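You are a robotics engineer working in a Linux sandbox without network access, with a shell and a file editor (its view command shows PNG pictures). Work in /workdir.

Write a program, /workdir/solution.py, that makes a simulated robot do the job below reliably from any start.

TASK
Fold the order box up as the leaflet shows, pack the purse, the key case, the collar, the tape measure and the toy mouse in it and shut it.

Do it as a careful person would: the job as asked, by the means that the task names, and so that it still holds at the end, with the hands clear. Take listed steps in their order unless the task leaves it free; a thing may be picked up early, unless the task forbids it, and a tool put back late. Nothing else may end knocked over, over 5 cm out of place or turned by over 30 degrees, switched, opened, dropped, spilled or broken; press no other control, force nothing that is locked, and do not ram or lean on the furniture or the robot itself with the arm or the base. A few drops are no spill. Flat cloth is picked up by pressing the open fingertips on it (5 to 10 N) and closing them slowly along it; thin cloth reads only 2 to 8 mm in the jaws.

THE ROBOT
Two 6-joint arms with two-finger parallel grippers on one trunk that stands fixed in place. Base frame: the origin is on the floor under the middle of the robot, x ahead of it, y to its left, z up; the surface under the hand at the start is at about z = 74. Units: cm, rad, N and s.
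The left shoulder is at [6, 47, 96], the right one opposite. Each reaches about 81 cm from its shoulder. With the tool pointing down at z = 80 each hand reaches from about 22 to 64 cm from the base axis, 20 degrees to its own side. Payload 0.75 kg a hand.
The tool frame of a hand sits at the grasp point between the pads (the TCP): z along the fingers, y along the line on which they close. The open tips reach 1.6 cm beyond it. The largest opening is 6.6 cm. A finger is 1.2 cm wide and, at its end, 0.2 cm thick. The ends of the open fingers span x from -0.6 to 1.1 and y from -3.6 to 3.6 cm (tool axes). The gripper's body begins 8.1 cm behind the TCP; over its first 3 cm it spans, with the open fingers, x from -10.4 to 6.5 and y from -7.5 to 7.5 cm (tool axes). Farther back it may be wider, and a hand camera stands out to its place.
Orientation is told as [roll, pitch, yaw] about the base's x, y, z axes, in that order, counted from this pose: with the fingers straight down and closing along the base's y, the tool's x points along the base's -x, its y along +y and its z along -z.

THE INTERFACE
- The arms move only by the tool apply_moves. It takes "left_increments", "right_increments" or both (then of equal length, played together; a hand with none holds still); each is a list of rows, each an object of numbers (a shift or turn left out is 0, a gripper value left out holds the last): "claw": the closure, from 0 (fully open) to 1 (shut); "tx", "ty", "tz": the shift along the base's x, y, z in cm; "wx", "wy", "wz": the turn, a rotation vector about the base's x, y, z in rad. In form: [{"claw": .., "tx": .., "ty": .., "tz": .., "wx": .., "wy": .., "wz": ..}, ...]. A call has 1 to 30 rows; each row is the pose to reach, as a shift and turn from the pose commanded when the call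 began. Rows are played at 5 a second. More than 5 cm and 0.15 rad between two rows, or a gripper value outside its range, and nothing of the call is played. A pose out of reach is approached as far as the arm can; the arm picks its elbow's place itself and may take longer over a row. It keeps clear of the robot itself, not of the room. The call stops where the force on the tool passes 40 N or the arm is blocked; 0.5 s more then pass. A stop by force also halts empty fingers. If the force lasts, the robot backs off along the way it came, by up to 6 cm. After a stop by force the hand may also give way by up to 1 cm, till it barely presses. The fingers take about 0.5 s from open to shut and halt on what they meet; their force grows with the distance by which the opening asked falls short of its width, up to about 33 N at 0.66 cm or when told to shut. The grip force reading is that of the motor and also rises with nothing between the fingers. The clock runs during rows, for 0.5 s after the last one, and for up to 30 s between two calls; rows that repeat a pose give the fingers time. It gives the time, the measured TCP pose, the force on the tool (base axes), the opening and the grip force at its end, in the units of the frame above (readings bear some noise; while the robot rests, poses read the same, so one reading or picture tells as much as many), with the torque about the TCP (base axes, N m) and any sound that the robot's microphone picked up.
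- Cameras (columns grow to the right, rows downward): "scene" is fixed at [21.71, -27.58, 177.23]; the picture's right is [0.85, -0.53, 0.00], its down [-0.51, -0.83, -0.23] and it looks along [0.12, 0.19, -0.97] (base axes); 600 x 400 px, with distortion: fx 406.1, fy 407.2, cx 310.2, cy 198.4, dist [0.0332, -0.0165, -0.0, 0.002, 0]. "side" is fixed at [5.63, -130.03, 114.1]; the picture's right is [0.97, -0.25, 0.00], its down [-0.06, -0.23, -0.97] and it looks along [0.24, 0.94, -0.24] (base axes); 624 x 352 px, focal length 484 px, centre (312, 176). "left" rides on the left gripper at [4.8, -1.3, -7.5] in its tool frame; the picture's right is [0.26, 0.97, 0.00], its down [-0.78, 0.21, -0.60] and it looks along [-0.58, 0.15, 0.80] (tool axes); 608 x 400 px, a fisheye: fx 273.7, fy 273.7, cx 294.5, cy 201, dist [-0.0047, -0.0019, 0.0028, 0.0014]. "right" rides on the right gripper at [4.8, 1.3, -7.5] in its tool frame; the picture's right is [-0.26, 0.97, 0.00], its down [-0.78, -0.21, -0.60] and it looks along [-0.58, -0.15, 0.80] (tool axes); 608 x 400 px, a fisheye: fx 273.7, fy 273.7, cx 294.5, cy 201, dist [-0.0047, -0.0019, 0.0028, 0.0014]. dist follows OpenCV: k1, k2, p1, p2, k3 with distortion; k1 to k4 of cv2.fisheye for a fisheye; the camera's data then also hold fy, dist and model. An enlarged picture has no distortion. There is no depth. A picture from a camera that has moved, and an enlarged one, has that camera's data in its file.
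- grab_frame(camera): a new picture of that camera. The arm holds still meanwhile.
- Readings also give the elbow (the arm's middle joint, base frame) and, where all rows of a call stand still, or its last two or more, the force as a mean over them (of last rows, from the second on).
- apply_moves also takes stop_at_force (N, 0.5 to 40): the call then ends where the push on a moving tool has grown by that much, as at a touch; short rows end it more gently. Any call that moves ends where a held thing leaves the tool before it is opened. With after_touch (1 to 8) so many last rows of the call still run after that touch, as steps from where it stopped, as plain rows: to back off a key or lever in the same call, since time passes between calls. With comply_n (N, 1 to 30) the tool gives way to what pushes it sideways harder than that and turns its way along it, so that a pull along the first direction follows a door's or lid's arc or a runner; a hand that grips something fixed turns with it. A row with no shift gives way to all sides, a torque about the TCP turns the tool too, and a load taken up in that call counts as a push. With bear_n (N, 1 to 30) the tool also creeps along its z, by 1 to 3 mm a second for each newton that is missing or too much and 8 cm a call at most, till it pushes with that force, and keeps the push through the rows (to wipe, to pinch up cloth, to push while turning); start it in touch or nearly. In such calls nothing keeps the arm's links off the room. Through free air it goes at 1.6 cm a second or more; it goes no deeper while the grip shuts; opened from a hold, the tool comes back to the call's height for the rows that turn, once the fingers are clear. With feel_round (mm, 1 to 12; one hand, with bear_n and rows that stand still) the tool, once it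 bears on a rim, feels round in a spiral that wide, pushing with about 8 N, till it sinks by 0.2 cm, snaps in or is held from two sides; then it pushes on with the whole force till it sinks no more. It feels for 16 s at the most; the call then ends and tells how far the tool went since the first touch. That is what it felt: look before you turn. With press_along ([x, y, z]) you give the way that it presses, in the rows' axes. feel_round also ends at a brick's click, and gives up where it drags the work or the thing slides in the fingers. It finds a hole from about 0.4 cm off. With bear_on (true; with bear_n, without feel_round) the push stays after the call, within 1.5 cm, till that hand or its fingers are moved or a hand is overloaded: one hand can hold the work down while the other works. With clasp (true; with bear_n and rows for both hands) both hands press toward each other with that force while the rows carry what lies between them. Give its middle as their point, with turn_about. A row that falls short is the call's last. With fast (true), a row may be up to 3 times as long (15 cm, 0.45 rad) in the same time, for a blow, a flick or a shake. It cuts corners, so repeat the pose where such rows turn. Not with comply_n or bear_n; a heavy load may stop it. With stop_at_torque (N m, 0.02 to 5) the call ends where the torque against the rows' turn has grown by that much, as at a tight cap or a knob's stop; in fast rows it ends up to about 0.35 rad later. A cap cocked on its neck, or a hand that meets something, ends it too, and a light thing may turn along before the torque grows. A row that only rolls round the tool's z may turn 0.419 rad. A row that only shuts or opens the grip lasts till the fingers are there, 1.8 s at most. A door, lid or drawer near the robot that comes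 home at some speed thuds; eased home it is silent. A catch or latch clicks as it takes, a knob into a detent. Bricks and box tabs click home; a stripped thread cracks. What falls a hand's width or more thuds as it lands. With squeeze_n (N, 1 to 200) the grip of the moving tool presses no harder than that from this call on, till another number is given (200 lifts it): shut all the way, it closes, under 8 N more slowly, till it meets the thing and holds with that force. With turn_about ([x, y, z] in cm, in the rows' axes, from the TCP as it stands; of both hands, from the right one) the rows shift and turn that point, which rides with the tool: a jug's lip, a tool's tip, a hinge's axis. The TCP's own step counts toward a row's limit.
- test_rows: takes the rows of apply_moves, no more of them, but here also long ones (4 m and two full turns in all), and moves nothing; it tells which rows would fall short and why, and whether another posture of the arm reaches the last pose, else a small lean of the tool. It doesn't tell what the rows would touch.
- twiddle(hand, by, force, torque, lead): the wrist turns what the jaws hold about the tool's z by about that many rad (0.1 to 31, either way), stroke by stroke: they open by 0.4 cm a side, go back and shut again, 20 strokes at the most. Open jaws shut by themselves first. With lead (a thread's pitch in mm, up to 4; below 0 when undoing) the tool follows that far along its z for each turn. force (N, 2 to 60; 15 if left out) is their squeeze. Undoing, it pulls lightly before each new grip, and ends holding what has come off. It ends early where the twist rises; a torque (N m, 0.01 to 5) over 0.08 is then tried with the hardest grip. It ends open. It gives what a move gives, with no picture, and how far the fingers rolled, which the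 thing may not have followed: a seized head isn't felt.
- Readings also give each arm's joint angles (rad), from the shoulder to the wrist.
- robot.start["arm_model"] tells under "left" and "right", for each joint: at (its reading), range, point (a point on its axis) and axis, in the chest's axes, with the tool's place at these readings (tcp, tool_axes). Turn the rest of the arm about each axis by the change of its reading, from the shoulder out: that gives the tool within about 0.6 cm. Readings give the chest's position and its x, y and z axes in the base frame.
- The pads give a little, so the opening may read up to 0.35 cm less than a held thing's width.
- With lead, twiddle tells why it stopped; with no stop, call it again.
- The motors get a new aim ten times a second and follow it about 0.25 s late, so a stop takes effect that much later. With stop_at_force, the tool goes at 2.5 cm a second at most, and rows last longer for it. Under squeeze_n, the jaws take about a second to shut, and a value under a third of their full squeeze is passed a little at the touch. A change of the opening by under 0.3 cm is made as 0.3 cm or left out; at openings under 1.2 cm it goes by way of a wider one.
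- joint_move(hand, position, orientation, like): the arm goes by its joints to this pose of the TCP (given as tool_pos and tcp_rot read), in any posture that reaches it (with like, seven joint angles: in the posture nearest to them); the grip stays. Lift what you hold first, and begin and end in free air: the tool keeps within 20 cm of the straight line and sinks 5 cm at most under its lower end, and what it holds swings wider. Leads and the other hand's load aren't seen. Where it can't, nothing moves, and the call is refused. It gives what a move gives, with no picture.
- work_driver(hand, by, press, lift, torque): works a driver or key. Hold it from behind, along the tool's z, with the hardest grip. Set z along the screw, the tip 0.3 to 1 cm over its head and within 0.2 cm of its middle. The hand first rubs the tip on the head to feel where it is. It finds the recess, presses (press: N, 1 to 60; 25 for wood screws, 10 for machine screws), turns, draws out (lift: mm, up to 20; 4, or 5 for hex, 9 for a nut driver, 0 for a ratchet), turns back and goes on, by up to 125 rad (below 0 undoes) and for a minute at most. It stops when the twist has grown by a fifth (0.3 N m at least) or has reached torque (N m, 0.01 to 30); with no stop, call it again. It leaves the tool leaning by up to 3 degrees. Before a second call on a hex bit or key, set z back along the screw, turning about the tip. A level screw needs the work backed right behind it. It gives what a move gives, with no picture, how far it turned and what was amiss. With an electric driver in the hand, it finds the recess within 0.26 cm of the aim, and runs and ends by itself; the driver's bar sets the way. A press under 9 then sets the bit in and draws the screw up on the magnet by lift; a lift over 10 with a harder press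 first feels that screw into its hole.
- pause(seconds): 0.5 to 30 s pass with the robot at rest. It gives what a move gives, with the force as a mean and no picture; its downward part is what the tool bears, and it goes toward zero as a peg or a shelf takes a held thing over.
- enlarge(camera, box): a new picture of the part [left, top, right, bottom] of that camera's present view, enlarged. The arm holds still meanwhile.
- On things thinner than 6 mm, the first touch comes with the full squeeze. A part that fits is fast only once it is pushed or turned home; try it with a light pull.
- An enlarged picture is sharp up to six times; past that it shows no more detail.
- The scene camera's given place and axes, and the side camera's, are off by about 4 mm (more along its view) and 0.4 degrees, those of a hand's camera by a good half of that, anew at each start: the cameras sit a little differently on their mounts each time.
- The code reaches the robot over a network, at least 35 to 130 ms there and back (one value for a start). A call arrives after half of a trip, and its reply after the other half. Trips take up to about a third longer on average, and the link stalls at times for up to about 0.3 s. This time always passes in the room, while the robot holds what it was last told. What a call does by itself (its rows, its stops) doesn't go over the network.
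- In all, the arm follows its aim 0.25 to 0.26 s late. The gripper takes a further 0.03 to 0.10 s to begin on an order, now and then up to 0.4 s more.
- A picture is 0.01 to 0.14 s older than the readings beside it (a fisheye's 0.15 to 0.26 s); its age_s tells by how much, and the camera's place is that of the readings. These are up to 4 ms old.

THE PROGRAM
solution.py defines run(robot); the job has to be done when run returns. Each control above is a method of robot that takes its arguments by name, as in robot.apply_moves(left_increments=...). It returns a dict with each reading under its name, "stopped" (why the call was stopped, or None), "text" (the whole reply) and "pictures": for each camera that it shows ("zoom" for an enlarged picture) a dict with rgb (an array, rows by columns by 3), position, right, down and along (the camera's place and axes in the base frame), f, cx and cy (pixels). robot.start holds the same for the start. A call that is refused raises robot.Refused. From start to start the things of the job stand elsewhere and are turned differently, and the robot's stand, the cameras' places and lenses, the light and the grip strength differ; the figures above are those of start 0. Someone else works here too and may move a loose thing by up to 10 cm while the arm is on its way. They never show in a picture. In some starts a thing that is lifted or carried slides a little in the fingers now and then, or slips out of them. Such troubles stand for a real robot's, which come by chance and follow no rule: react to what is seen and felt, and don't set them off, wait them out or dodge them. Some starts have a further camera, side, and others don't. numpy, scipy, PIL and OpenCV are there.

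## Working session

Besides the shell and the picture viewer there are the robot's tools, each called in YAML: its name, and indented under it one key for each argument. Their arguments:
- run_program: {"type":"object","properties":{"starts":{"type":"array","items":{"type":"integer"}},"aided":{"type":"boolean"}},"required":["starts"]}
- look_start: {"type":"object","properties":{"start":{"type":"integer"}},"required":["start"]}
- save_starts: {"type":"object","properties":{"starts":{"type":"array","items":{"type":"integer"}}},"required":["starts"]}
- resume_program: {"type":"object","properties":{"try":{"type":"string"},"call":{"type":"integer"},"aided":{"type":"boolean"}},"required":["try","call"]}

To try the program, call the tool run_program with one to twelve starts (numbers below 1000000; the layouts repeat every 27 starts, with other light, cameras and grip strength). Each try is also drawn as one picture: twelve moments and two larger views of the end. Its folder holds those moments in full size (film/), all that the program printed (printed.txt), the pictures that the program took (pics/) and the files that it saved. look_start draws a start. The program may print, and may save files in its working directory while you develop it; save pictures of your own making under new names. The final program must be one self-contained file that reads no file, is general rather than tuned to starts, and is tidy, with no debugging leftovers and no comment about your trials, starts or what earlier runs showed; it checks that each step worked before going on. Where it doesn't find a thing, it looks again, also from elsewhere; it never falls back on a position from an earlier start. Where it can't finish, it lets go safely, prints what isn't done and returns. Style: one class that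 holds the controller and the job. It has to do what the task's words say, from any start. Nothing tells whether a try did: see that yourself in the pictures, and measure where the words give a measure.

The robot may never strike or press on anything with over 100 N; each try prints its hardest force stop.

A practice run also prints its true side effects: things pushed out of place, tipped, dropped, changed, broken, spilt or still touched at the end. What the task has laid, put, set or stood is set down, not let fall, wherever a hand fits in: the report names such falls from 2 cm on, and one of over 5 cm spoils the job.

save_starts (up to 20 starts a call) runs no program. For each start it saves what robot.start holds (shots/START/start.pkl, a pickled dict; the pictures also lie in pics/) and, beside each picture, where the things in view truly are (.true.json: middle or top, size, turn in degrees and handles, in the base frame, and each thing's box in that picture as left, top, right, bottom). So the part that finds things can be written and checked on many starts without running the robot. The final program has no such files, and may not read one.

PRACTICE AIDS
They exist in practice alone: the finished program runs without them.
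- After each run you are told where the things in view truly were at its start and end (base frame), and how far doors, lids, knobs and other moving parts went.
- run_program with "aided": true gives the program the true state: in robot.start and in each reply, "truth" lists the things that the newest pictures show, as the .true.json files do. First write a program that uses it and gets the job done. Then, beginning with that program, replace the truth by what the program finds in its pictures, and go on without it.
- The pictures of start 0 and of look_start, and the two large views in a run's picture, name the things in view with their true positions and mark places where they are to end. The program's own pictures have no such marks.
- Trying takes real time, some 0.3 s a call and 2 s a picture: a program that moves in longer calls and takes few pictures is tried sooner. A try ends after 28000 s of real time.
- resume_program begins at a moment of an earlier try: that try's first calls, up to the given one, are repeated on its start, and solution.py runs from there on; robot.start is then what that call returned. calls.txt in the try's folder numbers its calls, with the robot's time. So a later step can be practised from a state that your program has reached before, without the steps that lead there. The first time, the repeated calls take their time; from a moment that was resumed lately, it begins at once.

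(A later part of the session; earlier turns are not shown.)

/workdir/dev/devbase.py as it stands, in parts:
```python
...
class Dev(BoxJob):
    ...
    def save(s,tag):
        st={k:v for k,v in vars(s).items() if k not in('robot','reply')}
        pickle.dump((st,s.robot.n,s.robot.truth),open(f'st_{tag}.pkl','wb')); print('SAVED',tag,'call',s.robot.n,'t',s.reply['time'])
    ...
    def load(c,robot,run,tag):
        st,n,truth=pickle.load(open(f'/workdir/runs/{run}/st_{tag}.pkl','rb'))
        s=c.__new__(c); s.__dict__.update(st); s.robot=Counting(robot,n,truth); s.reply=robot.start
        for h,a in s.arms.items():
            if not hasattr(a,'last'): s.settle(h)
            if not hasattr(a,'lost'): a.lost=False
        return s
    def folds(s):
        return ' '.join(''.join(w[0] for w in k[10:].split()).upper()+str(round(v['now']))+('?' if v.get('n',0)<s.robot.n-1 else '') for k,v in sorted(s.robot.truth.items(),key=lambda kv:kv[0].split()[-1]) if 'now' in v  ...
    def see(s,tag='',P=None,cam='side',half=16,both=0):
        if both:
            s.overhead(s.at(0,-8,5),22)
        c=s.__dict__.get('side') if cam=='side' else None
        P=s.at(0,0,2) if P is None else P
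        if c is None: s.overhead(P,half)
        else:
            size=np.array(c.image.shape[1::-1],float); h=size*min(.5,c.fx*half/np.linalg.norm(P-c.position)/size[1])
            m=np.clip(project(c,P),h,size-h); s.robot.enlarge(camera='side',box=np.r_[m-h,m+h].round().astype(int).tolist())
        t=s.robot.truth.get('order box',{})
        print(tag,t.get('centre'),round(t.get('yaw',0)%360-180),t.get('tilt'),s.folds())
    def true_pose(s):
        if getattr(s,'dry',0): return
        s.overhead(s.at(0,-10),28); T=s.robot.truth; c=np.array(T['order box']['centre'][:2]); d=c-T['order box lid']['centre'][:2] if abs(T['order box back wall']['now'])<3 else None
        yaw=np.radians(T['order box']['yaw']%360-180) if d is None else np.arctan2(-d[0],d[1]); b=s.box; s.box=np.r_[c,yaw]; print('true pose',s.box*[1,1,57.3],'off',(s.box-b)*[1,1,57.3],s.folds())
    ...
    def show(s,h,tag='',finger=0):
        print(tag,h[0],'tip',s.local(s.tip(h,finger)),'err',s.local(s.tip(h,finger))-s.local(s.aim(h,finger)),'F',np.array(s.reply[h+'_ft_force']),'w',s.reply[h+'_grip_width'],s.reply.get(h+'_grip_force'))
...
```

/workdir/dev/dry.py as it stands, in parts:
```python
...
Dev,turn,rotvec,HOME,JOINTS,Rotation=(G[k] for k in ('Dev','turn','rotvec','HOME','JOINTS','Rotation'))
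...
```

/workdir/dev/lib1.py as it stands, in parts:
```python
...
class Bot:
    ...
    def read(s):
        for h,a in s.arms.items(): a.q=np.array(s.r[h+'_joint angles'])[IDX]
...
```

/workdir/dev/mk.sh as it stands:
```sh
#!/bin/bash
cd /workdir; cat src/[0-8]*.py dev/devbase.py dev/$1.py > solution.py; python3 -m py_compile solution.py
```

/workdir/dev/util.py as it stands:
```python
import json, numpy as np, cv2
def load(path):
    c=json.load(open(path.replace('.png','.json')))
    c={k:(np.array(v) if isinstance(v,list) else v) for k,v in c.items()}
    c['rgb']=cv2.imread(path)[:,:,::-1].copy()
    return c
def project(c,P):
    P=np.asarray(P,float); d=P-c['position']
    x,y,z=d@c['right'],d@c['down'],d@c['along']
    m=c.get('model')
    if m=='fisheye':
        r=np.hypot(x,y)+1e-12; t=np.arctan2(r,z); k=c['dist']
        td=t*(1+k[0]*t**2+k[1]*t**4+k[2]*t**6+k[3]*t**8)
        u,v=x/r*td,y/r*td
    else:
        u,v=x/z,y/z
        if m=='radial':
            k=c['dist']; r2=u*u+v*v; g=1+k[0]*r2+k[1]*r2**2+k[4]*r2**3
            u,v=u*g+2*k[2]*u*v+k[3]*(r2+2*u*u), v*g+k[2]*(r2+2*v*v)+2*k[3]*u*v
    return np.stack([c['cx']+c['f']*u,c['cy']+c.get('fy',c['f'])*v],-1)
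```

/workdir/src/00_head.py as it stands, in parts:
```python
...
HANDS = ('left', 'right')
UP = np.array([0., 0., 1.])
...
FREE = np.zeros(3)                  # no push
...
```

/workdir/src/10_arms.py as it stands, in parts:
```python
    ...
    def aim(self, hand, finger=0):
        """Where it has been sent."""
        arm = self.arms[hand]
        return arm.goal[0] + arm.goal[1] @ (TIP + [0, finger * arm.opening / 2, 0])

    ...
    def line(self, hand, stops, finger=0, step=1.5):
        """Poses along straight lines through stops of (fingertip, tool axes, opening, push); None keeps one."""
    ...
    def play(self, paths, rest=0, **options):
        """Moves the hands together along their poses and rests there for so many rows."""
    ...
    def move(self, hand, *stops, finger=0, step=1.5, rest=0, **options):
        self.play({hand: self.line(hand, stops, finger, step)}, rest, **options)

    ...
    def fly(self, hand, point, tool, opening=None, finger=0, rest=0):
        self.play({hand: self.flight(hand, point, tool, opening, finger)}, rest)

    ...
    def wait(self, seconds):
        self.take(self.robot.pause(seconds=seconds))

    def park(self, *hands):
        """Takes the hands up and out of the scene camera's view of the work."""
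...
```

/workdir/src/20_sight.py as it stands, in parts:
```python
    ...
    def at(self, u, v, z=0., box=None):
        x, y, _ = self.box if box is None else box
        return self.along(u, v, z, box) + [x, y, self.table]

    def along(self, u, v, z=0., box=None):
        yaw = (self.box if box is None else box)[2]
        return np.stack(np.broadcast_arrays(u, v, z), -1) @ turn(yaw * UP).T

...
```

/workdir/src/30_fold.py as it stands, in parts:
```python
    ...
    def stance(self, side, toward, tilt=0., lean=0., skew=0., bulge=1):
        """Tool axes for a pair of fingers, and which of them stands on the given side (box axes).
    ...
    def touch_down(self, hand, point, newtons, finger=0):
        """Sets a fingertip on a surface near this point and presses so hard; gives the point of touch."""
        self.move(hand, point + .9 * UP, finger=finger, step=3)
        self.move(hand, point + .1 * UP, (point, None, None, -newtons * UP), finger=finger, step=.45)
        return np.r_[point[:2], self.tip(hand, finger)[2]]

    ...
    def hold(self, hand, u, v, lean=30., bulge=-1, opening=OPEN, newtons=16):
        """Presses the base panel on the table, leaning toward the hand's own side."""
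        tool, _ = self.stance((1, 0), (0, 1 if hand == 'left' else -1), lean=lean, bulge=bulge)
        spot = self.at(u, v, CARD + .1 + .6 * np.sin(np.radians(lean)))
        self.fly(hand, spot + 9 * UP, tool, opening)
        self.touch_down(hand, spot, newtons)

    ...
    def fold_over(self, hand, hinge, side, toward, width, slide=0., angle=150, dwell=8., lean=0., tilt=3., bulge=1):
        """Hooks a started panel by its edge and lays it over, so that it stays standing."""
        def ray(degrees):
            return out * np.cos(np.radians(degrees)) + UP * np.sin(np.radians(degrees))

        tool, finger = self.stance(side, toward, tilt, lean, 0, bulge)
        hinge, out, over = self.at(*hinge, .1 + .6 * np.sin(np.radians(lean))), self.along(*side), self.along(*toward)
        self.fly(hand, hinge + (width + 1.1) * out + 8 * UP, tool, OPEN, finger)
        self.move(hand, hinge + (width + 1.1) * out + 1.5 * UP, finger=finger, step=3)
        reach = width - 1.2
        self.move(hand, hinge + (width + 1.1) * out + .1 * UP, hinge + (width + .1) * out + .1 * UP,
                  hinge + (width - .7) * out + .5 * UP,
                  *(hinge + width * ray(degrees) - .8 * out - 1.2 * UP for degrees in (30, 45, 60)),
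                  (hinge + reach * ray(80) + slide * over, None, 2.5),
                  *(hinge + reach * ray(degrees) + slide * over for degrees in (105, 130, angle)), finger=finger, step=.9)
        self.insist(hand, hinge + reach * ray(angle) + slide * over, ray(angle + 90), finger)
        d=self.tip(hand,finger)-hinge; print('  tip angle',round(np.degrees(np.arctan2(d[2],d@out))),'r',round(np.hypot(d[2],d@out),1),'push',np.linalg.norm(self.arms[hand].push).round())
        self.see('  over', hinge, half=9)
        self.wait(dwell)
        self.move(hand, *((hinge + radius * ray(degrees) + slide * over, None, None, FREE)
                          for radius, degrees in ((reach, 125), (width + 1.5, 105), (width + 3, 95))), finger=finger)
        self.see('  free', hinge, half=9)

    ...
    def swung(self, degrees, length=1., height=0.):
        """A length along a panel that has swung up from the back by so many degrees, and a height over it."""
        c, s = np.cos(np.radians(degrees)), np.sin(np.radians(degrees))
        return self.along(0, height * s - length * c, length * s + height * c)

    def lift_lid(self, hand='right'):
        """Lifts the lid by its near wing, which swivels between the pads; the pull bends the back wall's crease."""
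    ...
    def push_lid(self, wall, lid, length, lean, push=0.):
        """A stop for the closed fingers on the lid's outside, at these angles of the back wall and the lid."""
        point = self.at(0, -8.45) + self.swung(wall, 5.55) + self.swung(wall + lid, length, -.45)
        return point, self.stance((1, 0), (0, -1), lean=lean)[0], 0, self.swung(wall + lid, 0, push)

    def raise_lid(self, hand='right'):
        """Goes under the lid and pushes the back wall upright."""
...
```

```bash
cd /workdir; python3 - <<'E'
p='src/30_fold.py'; s=open(p).read()
s=s.replace("""                  *(hinge + reach * ray(degrees) + slide * over for degrees in (105, 130, angle)), finger=finger, step=.9)""","""                  *(hinge + reach * ray(degrees) + slide * over for degrees in np.linspace(100, angle, 3)),
                  finger=finger, step=.9)""")
s=s.replace("""for radius, degrees in ((reach, 125), (width + 1.5, 105), (width + 3, 95))), finger=finger)""","""for radius, degrees in ((reach, angle - 25), (reach, .62 * angle), (width + 1.5, .6 * angle),
                                                  (width + 3, .6 * angle))), finger=finger, step=1.2)""")
s+='''
    def shut(self):
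        """The right hand swings the lid over and backs the box; the left one tucks the flap in and presses the lid home."""
        def flap(lid, bend, off=.35):
            corner = self.at(0, -8.45, 5.55) + self.swung(90 + lid, 16.1)
            return corner + self.swung(90 + lid + bend, 2.3, -off)

        P = self.at(0, 0, 6)
        top, tool = self.at(0, 8.1, 5.9), self.stance((1, 0), (0, 1), lean=42)[0]
        self.fly('left', top + 4 * UP, tool, 0)
        self.touch_down('left', top, 12)
        self.fly('right', self.at(0, -32, 16), *self.push_lid(0, 0, 0, 45)[1:3])
        self.move('right', self.at(0, -30, 5), step=3)
        self.move('right', *(self.push_lid(wall, lid, 13 + wall / 100, 45) for wall, lid in
                             ((25, 0), (35, 2), (50, 4), (65, 6), (80, 8), (92, 12), (91, 30), (91, 47))), step=1.6)
        self.see('  over', P, half=14, both=1)
        self.move('left', (top + self.along(0, .3, .6), None, None, FREE), self.at(0, 12, 10), flap(45, 68, 4), step=2.5)
        self.see('  left off', P, half=14); self.save('p')
        self.move('left', flap(45, 68), flap(56, 70), step=1)
        self.see('  taken', P, half=14)
        self.move('right', self.at(0, -3, 18), self.at(0, -10, 12), self.at(0, -10.3, 4.3), step=2.5)
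        self.see('  right off', P, half=14, both=1)
        self.move('right', self.at(0, -8.95, 4.3), step=.5)
        for lid, bend in ((60, 85), (64, 102), (69, 112), (75, 110), (80, 103)):
            self.move('left', flap(lid, bend), step=.5, rest=1)
            self.see(f'  tuck {lid} {bend}', P, half=11); self.show('left')
        self.move('left', self.aim('left') + self.along(0, 1.2, .1), self.at(0, 10, 11.5), self.at(0, 5.5, 11), step=1.2)
        self.see('  let go', P, half=11, both=1)
        self.move('left', self.at(0, 5.5, 6), (self.at(0, 5.5, 5.9), None, None, -12 * UP), step=.8, rest=5)
        self.see('  pressed', P, half=11); self.show('left')
        self.play({'left': self.line('left', [(self.at(0, 5.5, 6.5), None, None, FREE), self.at(0, 8, 14)], step=1),
                   'right': self.line('right', [self.at(0, -11, 5), self.at(0, -13, 14)], step=1)})
        self.see('  free', P, half=11, both=1)
'''
open(p,'w').write(s)
p='dev/devbase.py'; s=open(p).read()
s=s.replace("""t.get('tilt'),s.folds())""","""t.get('tilt'),s.folds(),s.wall())
    def wall(s):
        T=s.robot.truth; l=T.get('order box lid')
        if not l or l.get('n',0)<s.robot.n-1: return ''
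        d=(np.array(l['centre'])-T['order box']['centre'])@turn(np.radians(T['order box']['yaw']-180)*UP); B=np.radians(l['now'])
        return 'A%.0f'%np.degrees(np.arctan2(d[2],-d[1]-8.45)-np.arctan2(8.05*np.sin(B),5.55+8.05*np.cos(B)))""")
s=s.replace("if 'now' in v and abs(v['now'])>1.5)","if 'now' in v and abs(v['now'])>1.5 and (not getattr(s,'only',0) or any(w in k for w in s.only)))")
open(p,'w').write(s)
E
cat > dev/x3.py <<'E'
def run(robot):
    j=Dev.load(robot,'061_start4','h'); at=j.at; dry=getattr(j,'dry',0); j.verbose=0; P=at(0,0,6); j.only=('lid','back wall')
    see=j.see; j.see=lambda *a,**k:None
    j.move('left',(at(-2,-18.5,.8),None,None,FREE),at(0,-17,3),step=3)
    j.hold('left',0,-18,31,1,opening=5,newtons=22)
    j.fold_over('right',(-8.8,-24),(-1,0),(0,-1),4.65,lean=16,angle=159,dwell=5)
    j.fold_over('right',(8.8,-24),(1,0),(0,-1),4.65,lean=16,angle=159,dwell=5)
    j.fold_over('right',(2,-30.1),(0,-1),(1,0),4.6,lean=5,tilt=20,angle=116,dwell=3)
    j.move('left',(at(0,-18,.8),None,None,FREE),at(0,-12,12),step=3); j.true_pose()
    j.hold('left',0,-1,28,1,opening=4.5,newtons=18); j.save('m')
    j.lift_lid(); j.raise_lid()
    j.move('left',(at(0,-1,.8),None,None,FREE),at(0,3,12),step=3); j.true_pose(); del j.see; j.save('o')
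    j.shut()
    j.park(*HANDS); j.wait(5); j.see('end',P,half=13,both=1)
E
dev/mk.sh x3; sed -i 's/; del j.see; j.save(.o.)/; del j.see; j.save("o")/; s/j.save(.m.)$/del j.see; j.save("m"); j.see=lambda *a,**k:None/' dev/x3.py; dev/mk.sh x3; python3 dev/dry.py 2>&1 | grep "!!\|dry\|Error\|Trouble\|see"
```

```text
  !! t=7 hands 11.4 table 1.2 platform 12.4 elbow 0.76 ['left']
  !! t=58 hands 11.6 table 1.3 platform 12.5 elbow 0.76 ['left']
see   over t=120
see   left off t=123
  !! t=126 hands 2.9 table 14.5 platform 13.8 elbow 1.87 ['left']
see   taken t=126
see   right off t=129
see   tuck 60 85 t=132
see   tuck 64 102 t=133
see   tuck 69 112 t=135
see   tuck 75 110 t=136
see   tuck 80 103 t=138
see   let go t=141
see   pressed t=144
see   free t=148
see end t=159
dry end t= 158.60000000000005
```

resume_program:
  try: "061_start4"
  call: 300
  aided: true

```text
start 4: the program ran to its end; ended at 752 s after 79 calls; force stops 0; side effects: none; picture: runs/069_start4/film.png
truly, at the start (base frame, cm): order box middle [42.6, -7.2, 74.1], turned 177.0 degrees; purse middle [69.6, 16.9, 74.9], turned -94.0 degrees; order box inside top [42.6, -7.3, 74.2], turned 177.0 degrees; key case middle [57.1, 29.5, 74.9], turned 137.0 degrees; collar middle [30.9, 17.4, 74.8], turned 144.0 degrees; tape measure middle [48.4, 18.5, 74.8], turned -140.0 degrees; toy mouse middle [58.8, 14.4, 74.9], turned -17.0 degrees; brass paw type middle [33.8, 30.0, 75.1], turned -90.0 degrees; brass e type middle [41.8, 30.0, 75.1], turned -90.0 degrees; brass h type middle [33.8, 35.5, 75.1], turned -90.0 degrees; brass s type middle [49.8, 30.0, 75.1], turned -90.0 degrees; order box right side middle [30.8, -6.6, 74.1], turned to 0.0 degrees (shut 90.0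, open 0.0); thumb nut middle [33.8, 44.0, 74.8], turned -90.0 degrees; order box right front ear middle [31.4, 4.5, 74.1], turned to -0.0 degrees (shut 90.0, open 0.0); order box front wall middle [43.2, 4.0, 74.1], turned to -0.0 degrees (shut 90.0, open 0.0); order box wall top middle [43.3, 6.9, 74.1], turned to -0.0 degrees (shut 90.0, open 0.0)
truly, at the end (base frame, cm): order box middle [38.5, 9.5, 74.1], turned -179.0 degrees; purse middle [69.6, 16.9, 74.9], turned -94.0 degrees; order box inside top [38.5, 9.4, 74.2], turned -179.0 degrees; key case middle [57.1, 29.5, 74.9], turned 137.0 degrees; collar middle [30.6, 20.0, 74.8], turned 145.0 degrees; tape measure middle [48.6, 19.5, 74.8], turned -155.0 degrees; toy mouse middle [58.8, 14.4, 74.9], turned -17.0 degrees; oil bottle middle [27.3, -63.3, 77.9], turned -90.0 degrees; thumb nut middle [33.8, 44.0, 74.8], turned -90.0 degrees; end stop middle [33.8, 53.2, 74.7], turned -90.0 degrees; brass h type middle [33.8, 35.5, 75.1], turned -90.0 degrees; brass paw type middle [33.8, 30.0, 75.1], turned -90.0 degrees; dubbin tin middle [27.3, -70.5, 75.4], turned -90.0 degrees; type holder middle [47.8, 49.5, 76.0], turned -90.0 degrees; brass e type middle [41.8, 30.0, 75.1], turned -90.0 degrees; order box wall top middle [38.4, 17.7, 79.5], turned to 87.6 degrees (shut 90.0, open 0.0)
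truly, parts that move: order box right side turns from 90 (shut) to 0 (open) degrees: 0 at the start, 0 to 90.1 on the way, 89.4 at the end; order box right front ear turns from 90 (shut) to 0 (open) degrees: -0 at the start, -0 to 90.1 on the way, 89.6 at the end; order box front wall turns from 90 (shut) to 0 (open) degrees: -0 at the start, -0 to 90.5 on the way, 89.5 at the end; order box wall top turns from 90 (shut) to 0 (open) degrees: -0 at the start, -0 to 87.6 on the way, 87.6 at the end; order box lid turns from 90 (shut) to 0 (open) degrees: 0.1 at the start, -4.5 to 68.3 on the way, 37.8 at the end; order box back wall turns from 90 (shut) to 0 (open) degrees: -0.1 at the start, -0.1 to 90.5 on the way, 57.6 at the end; order box right lid wing turns from 90 (shut) to 0 (open) degrees: 14.7 at the start, 14.7 to 159.8 on the way, 93.4 at the end; order box right back ear turns from 90 (shut) to 0 (open) degrees: 84.7 at the start, 84.7 to 90 on the way, 87.8 at the end
  tip angle 157 r 3.4 push 0.0
  tip angle 163 r 3.5 push 4.0
  tip angle 114 r 3.4 push 0.0
true pose [38.7  6.6 -0. ] off [-0.2   0.7  -0.26] LF58 RLW93 LLW99
SAVED m call 325 t 650.1
 r tip [ -7.95 -12.4   14.74] err [ 0.2  -0.16  0.12] F [ -8.4 -16.5  -3.5] w 0.11 18.6
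 r tip [ -8.01 -20.3    9.22] err [0.14 0.14 0.04] F [10.  11.6 -2.9] w 0.11 18.2
true pose [38.6  6.7  0. ] off [-0.1  0.1  0. ] LF58 L14? BW35? RLW102? LLW99?
SAVED o call 340 t 698.6
  over [38.6, 6.7, 74.1] 0 0 LF58 L46 BW35? RLW93 LLW99 A91
  left off [38.6, 6.8, 74.1] 0 0 LF58 L46 BW90 RLW93 LLW99 A91
SAVED p call 350 t 715.3
  taken [38.7, 6.7, 74.1] 0 0 LF69 L57 BW90? RLW93 LLW99 A91
  right off [38.7, 6.7, 74.1] 0 0 LF69 L57 BW90 RLW93? LLW99? A91
  tuck 60 85 [38.7, 6.6, 74.1] -1 0 LF82 L62 BW90 RLW93? LLW99? A91
 l tip [ 0.11  7.24 11.96] err [0.11 0.14 0.04] F [0.6 2.3 4.7] w 0.0 24.8
  tuck 64 102 [38.8, 6.7, 74.1] -1 0 LF106 L68 BW88 RLW93? LLW99? A89
 l tip [ 0.2   7.14 10.4 ] err [ 0.2   0.22 -0.06] F [0.7 4.4 5.6] w 0.0 24.7
  tuck 69 112 [38.8, 6.7, 74.1] -1 0 LF111 L67 BW88 RLW93? LLW99? A89
 l tip [0.2  7.01 9.04] err [0.2  0.12 0.02] F [3.3 1.5 5.8] w 0.0 25.4
  tuck 75 110 [38.7, 6.7, 74.1] -1 0 LF109 L67? BW88 RLW93? LLW99? 
 l tip [0.17 7.36 7.43] err [0.17 0.11 0.04] F [1.6 0.1 4.5] w 0.0 24.9
  tuck 80 103 [38.5, 9.3, 74.1] 1 0 LF109? L39 BW59 RLW93? LLW99? A59
 l tip [0.11 7.69 5.95] err [ 0.11  0.06 -0.08] F [ 1.4 -0.6  5.3] w 0.0 25.1
  let go [38.5, 9.4, 74.1] 1 0 LF109? L38 BW58 RLW93? LLW99? A58
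  pressed [38.5, 9.5, 74.1] 1 0 LF109? L38 BW58 RLW93? LLW99? A58
 l tip [-0.46  5.91  4.68] err [-0.46  0.41 -1.22] F [ 2.6 -1.   4.6] w 0.0 25.0
  free [38.5, 9.5, 74.1] 1 0 LF63 L38 BW58? RLW93 LLW98 A47
end [38.5, 9.5, 74.1] 1 0 LF63? L38? BW58? RLW93? LLW98?
```

```bash
cd /workdir; python3 dev/mont.py 069 4 0.62 -18:
```

```text
/workdir/runs/069_start4 18
```

View /workdir/dev/v.png

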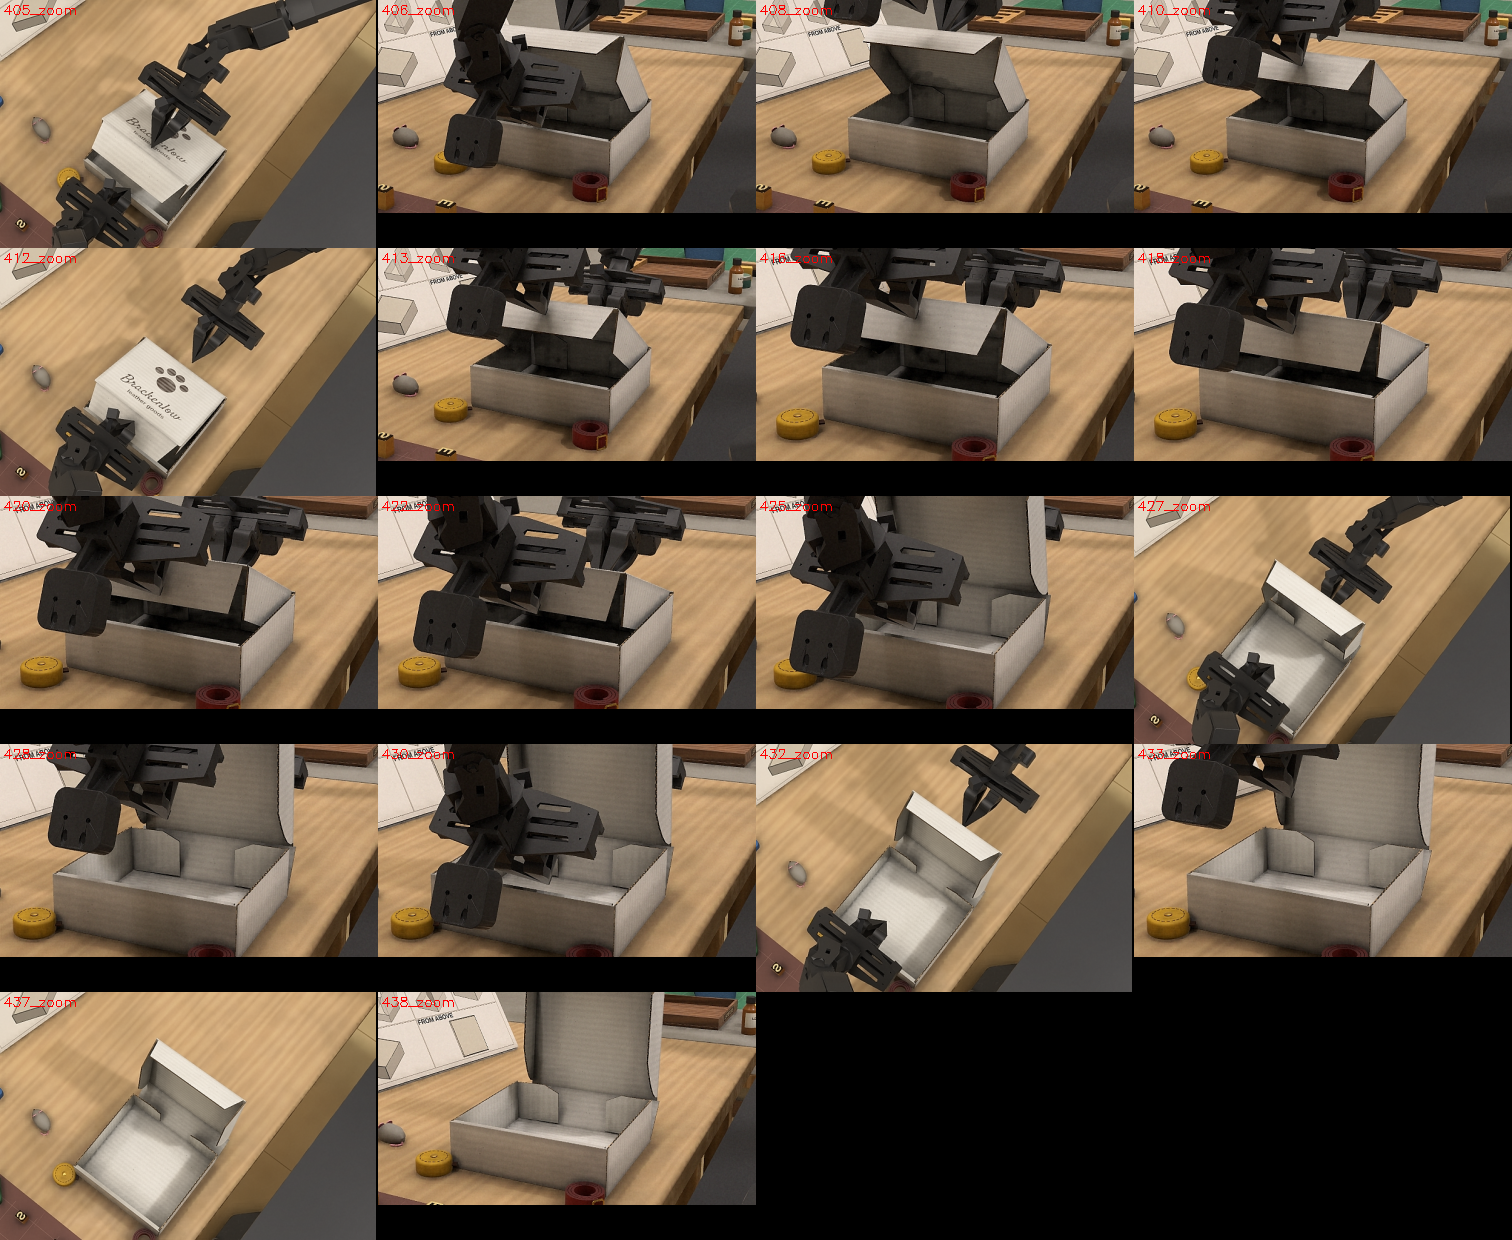

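```bash
cd /workdir; python3 - <<'E'
p='src/30_fold.py'; s=open(p).read()
i=s.index("    def shut(self)")
s=s[:i]+'''    def shut(self):
        """The right hand swings the lid over and backs the box; the left one tucks the flap in and presses the lid home."""
        def flap(lid, bend, off=.15):
            corner = self.at(0, -8.45, 5.55) + self.swung(90 + lid, 16.1)
            return corner + self.swung(90 + lid + bend, 2.3, -off)

        def tool(tilt):
            return self.stance((0, 1), (-1, 0), tilt, 5, 0, -1)[0]

        P = self.at(0, 0, 6)
        top, front = self.at(0, 8.2, 5.6), self.stance((0, 1), (-1, 0), 0, 0, 0, -1)[1]
        self.fly('left', top + 4 * UP, self.stance((1, 0), (0, 1), lean=40)[0], 0)
        self.touch_down('left', top + self.along(0, -.1, .3), 12)
        self.fly('right', self.at(0, -32, 16), *self.push_lid(0, 0, 0, 45)[1:3])
        self.move('right', self.at(0, -30, 5), step=3)
        self.move('right', *(self.push_lid(wall, lid, 13 + wall / 100, 45) for wall, lid in
                             ((25, 0), (35, 2), (50, 4), (65, 6), (80, 8), (92, 12), (91, 30), (91, 47))), step=1.6)
        self.see('  over', P, half=14)
        self.move('left', (top + self.along(0, .3, .9), None, None, FREE), self.at(0, 13, 12), step=2.5)
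        self.fly('left', self.at(0, 11, 21), tool(35), 0)
        self.see('  left off', P, half=14); self.save('p')
        self.move('left', flap(45, 62, 2), flap(45, 62), flap(56, 68), step=1)
        self.see('  taken', P, half=14)
        self.move('right', self.at(0, -3, 18), self.at(0, -10, 12), self.at(0, -10.3, 4.3), step=2.5)
        self.move('right', self.at(0, -8.95, 4.3), step=.5)
        self.move('left', (flap(57, 70), tool(15), 5), finger=front, step=.8)
        self.see('  straddled', P, half=14); self.save('q')
        for lid, bend in ((60, 85), (64, 102), (69, 112), (75, 112), (80.5, 106)):
            self.move('left', flap(lid, bend), finger=front, step=.5, rest=1)
            self.see(f'  tuck {lid} {bend}', P, half=11); self.show('left','',front)
        self.move('left', (self.at(0, 2.4, 6.5), tool(0), 6), (self.at(0, 2.5, 5.7), tool(-8)),
                  (self.at(0, 2.5, 5.6), None, None, -10 * UP), finger=-front, step=.5, rest=5)
        self.see('  pressed', P, half=11, both=1); self.show('left','',-front)
        self.play({'left': self.line('left', [(self.at(0, 2.5, 6.5), None, None, FREE), self.at(0, 5, 14)], -front, step=1),
                   'right': self.line('right', [self.at(0, -11, 5), self.at(0, -13, 14)], step=1)})
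        self.see('  free', P, half=11, both=1)
'''
open(p,'w').write(s)
E
cat > dev/x3.py <<'E'
def run(robot):
    j=Dev.load(robot,'069_start4','o'); at=j.at; dry=getattr(j,'dry',0); j.verbose=0; P=at(0,0,6); j.only=('lid','back wall')
    j.shut()
    j.park(*HANDS); j.wait(20); j.see('end',P,half=13,both=1)
E
dev/mk.sh x3; python3 dev/dry.py 2>&1 | grep "!!\|dry\|Error\|Trouble\|see"
```

```text
see   over t=13
see   left off t=19
see   taken t=22
see   straddled t=28
see   tuck 60 85 t=30
see   tuck 64 102 t=31
see   tuck 69 112 t=32
see   tuck 75 112 t=34
see   tuck 80.5 106 t=36
see   pressed t=39
see   free t=42
see end t=68
dry end t= 68.19999999999999
```

resume_program:
  try: "069_start4"
  call: 340
  aided: true

```text
start 4: the program ran to its end; ended at 768 s after 37 calls; force stops 0; side effects: none; picture: runs/070_start4/film.png
truly, at the start (base frame, cm): order box middle [42.6, -7.2, 74.1], turned 177.0 degrees; purse middle [69.6, 16.9, 74.9], turned -94.0 degrees; order box inside top [42.6, -7.3, 74.2], turned 177.0 degrees; key case middle [57.1, 29.5, 74.9], turned 137.0 degrees; collar middle [30.9, 17.4, 74.8], turned 144.0 degrees; tape measure middle [48.4, 18.5, 74.8], turned -140.0 degrees; toy mouse middle [58.8, 14.4, 74.9], turned -17.0 degrees; brass paw type middle [33.8, 30.0, 75.1], turned -90.0 degrees; brass e type middle [41.8, 30.0, 75.1], turned -90.0 degrees; brass h type middle [33.8, 35.5, 75.1], turned -90.0 degrees; brass s type middle [49.8, 30.0, 75.1], turned -90.0 degrees; order box right side middle [30.8, -6.6, 74.1], turned to 0.0 degrees (shut 90.0, open 0.0); thumb nut middle [33.8, 44.0, 74.8], turned -90.0 degrees; order box right front ear middle [31.4, 4.5, 74.1], turned to -0.0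 degrees (shut 90.0, open 0.0); order box front wall middle [43.2, 4.0, 74.1], turned to -0.0 degrees (shut 90.0, open 0.0); order box wall top middle [43.3, 6.9, 74.1], turned to -0.0 degrees (shut 90.0, open 0.0)
truly, at the end (base frame, cm): order box middle [38.7, 6.9, 74.1], turned -180.0 degrees; purse middle [69.6, 16.9, 74.9], turned -94.0 degrees; order box inside top [38.7, 6.8, 74.2], turned -180.0 degrees; key case middle [57.1, 29.5, 74.9], turned 137.0 degrees; collar middle [30.8, 18.4, 74.8], turned 144.0 degrees; tape measure middle [48.4, 18.5, 74.8], turned -140.0 degrees; toy mouse middle [58.8, 14.4, 74.9], turned -17.0 degrees; oil bottle middle [27.3, -63.3, 77.9], turned -90.0 degrees; thumb nut middle [33.8, 44.0, 74.8], turned -90.0 degrees; end stop middle [33.8, 53.2, 74.7], turned -90.0 degrees; brass h type middle [33.8, 35.5, 75.1], turned -90.0 degrees; brass paw type middle [33.8, 30.0, 75.1], turned -90.0 degrees; dubbin tin middle [27.3, -70.5, 75.4], turned -90.0 degrees; type holder middle [47.8, 49.5, 76.0], turned -90.0 degrees; brass e type middle [41.8, 30.0, 75.1], turned -90.0 degrees; brass s type middle [49.8, 30.0, 75.1], turned -90.0 degrees
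truly, parts that move: order box right side turns from 90 (shut) to 0 (open) degrees: 0 at the start, 0 to 90.1 on the way, 89.4 at the end; order box right front ear turns from 90 (shut) to 0 (open) degrees: -0 at the start, -0 to 90.1 on the way, 89.6 at the end; order box front wall turns from 90 (shut) to 0 (open) degrees: -0 at the start, -0 to 90.5 on the way, 89.5 at the end; order box wall top turns from 90 (shut) to 0 (open) degrees: -0 at the start, -0 to 87.6 on the way, 87.6 at the end; order box lid turns from 90 (shut) to 0 (open) degrees: 0.1 at the start, -4.5 to 93.5 on the way, 93.5 at the end; order box back wall turns from 90 (shut) to 0 (open) degrees: -0.1 at the start, -0.1 to 90.5 on the way, 88.7 at the end; order box right lid wing turns from 90 (shut) to 0 (open) degrees: 14.7 at the start, 14.7 to 159.8 on the way, 93.4 at the end; order box right back ear turns from 90 (shut) to 0 (open) degrees: 84.7 at the start, 84.7 to 90.4 on the way, 89.6 at the end
  over [38.6, 6.7, 74.1] 0 0 LF58 L46 BW35? RLW93 LLW99 A91
  left off [38.6, 7.9, 74.1] 1 0 LF58 L43 BW90 RLW93 LLW99 A91
SAVED p call 350 t 717.1
  taken [38.7, 6.8, 74.1] 1 0 LF62 L59 BW90? RLW93 LLW99 A91
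  straddled [38.7, 6.7, 74.1] 1 0 LF82 L54 BW90 RLW93 LLW99 A90
SAVED q call 356 t 726.5
  tuck 60 85 [38.7, 6.7, 74.1] 1 0 LF91 L58 BW90 RLW93 LLW99 A90
 l tip [ 0.02  7.05 11.79] err [ 0.02  0.12 -0.01] F [2.4 0.3 6. ] w 4.98 0.4
  tuck 64 102 [38.7, 6.7, 74.1] 1 0 LF103 L61 BW90 RLW93 LLW99? A90
 l tip [-0.03  6.84 10.34] err [-0.03  0.11 -0.07] F [ 2.1 -1.2  5.8] w 4.98 0.4
  tuck 69 112 [38.7, 6.7, 74.1] 1 0 LF111 L67 BW90 RLW93 LLW99? A90
 l tip [0.04 6.74 9.03] err [0.04 0.05 0.02] F [2.6 0.1 6.4] w 5.0 0.9
  tuck 75 112 [38.7, 6.7, 74.1] 1 0 LF111 L75 BW89 RLW93? LLW99? A90
 l tip [0.15 7.06 7.54] err [0.15 0.09 0.13] F [2.1 0.4 6.3] w 5.0 0.5
  tuck 80.5 106 [38.7, 6.7, 74.1] 1 0 LF109 L84 BW89 RLW93? LLW99? A90
 l tip [0.14 7.39 5.93] err [0.14 0.08 0.03] F [ 1.1 -0.5  6.1] w 5.01 1.7
  pressed [38.7, 6.9, 74.1] 0 0 LF87 L93 BW89 RLW93? LLW99? A90
 l tip [0.1  2.49 5.42] err [ 0.1  -0.01 -0.18] F [ 1.3 -0.1 11.8] w 6.05 0.0
  free [38.7, 6.9, 74.1] 0 0 LF87 L94 BW89 RLW93? LLW99? A90
end [38.7, 6.9, 74.1] 0 0 LF87? L94? BW89? RLW93? LLW99?
```

```bash
cd /workdir; python3 dev/mont.py 070 4 0.62 -16:
```

```text
/workdir/runs/070_start4 16
```

View /workdir/dev/v.png

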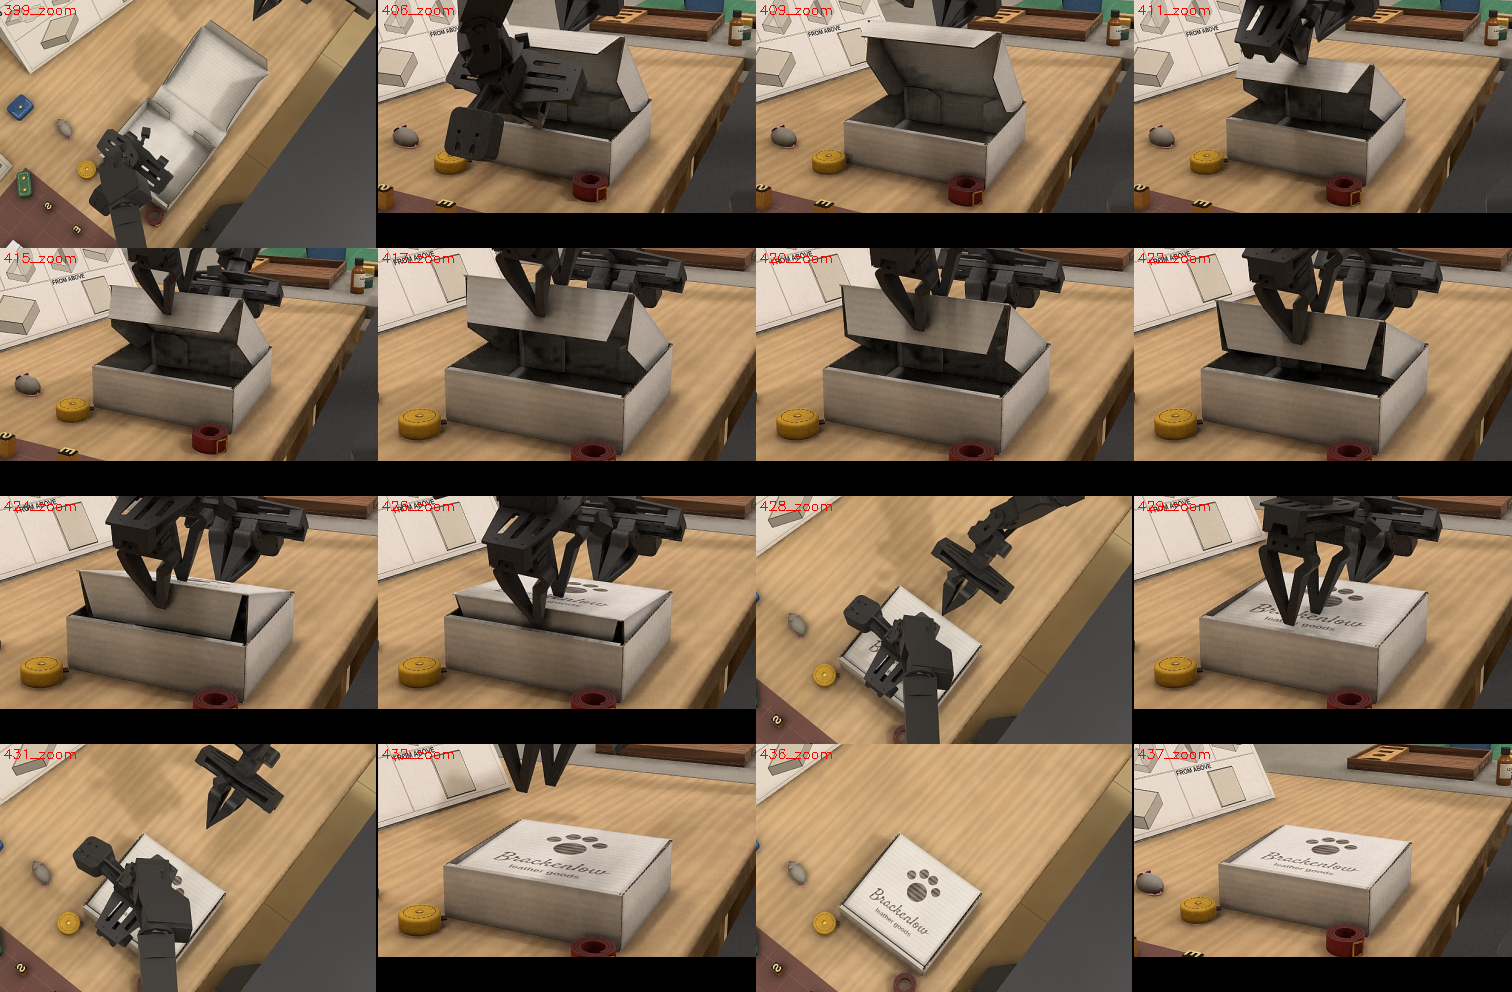

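```bash
cd /workdir; cat dev/lay.py; python3 dev/lay.py; ls shots/0 shots/0/pics; python3 -c "
import json
for t in json.load(open('/workdir/shots/4/pics/000_scene.true.json')): print(t)" | cut -c1-330 | head -40
```

```text
import json,glob,numpy as np,cv2,sys
sys.path.insert(0,'dev')
from util import *
tiles=[]
for s in range(27):
    T={}
    for f in glob.glob(f'shots/{s}/pics/*.true.json'):
        j=json.load(open(f))
        for t in (j if isinstance(j,list) else j.get('things',[])): T[t['name']]=t
    c=load(f'shots/{s}/pics/000_scene.png')
    k=2.6; ys=np.arange(55,-70,-1/k); xs=np.arange(85,10,-1/k)
    P=np.stack(np.broadcast_arrays(xs[:,None],ys[None,:],74.),-1); uv=project(c,P).astype('f4')
    im=cv2.remap(c['rgb'][:,:,::-1],uv[...,0],uv[...,1],cv2.INTER_LINEAR)
    px=lambda p:(int((55-p[1])*k),int((85-p[0])*k))
    for n,col in (('purse',(255,0,0)),('key case',(0,255,0)),('collar',(0,0,255)),('tape measure',(0,255,255)),('toy mouse',(255,0,255))):
        if n in T: cv2.circle(im,px(T[n]['centre']),8,col,1)
    cv2.drawMarker(im,px((38,0)),(0,0,255),cv2.MARKER_CROSS,10)
    cv2.putText(im,str(s),(3,14),0,0.5,(0,0,255),2); tiles.append(im)
tiles+= [tiles[0]*0]*3
cv2.imwrite('dev/v.png',np.vstack([np.hstack(tiles[i:i+5]) for i in range(0,30,5)]))
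shots/0:
pics
start.pkl

shots/0/pics:
000_left.json
000_left.png
000_left.true.json
000_right.json
000_right.png
000_right.true.json
000_scene.json
000_scene.png
000_scene.true.json
000_side.json
000_side.png
000_side.true.json
time_s
things
```

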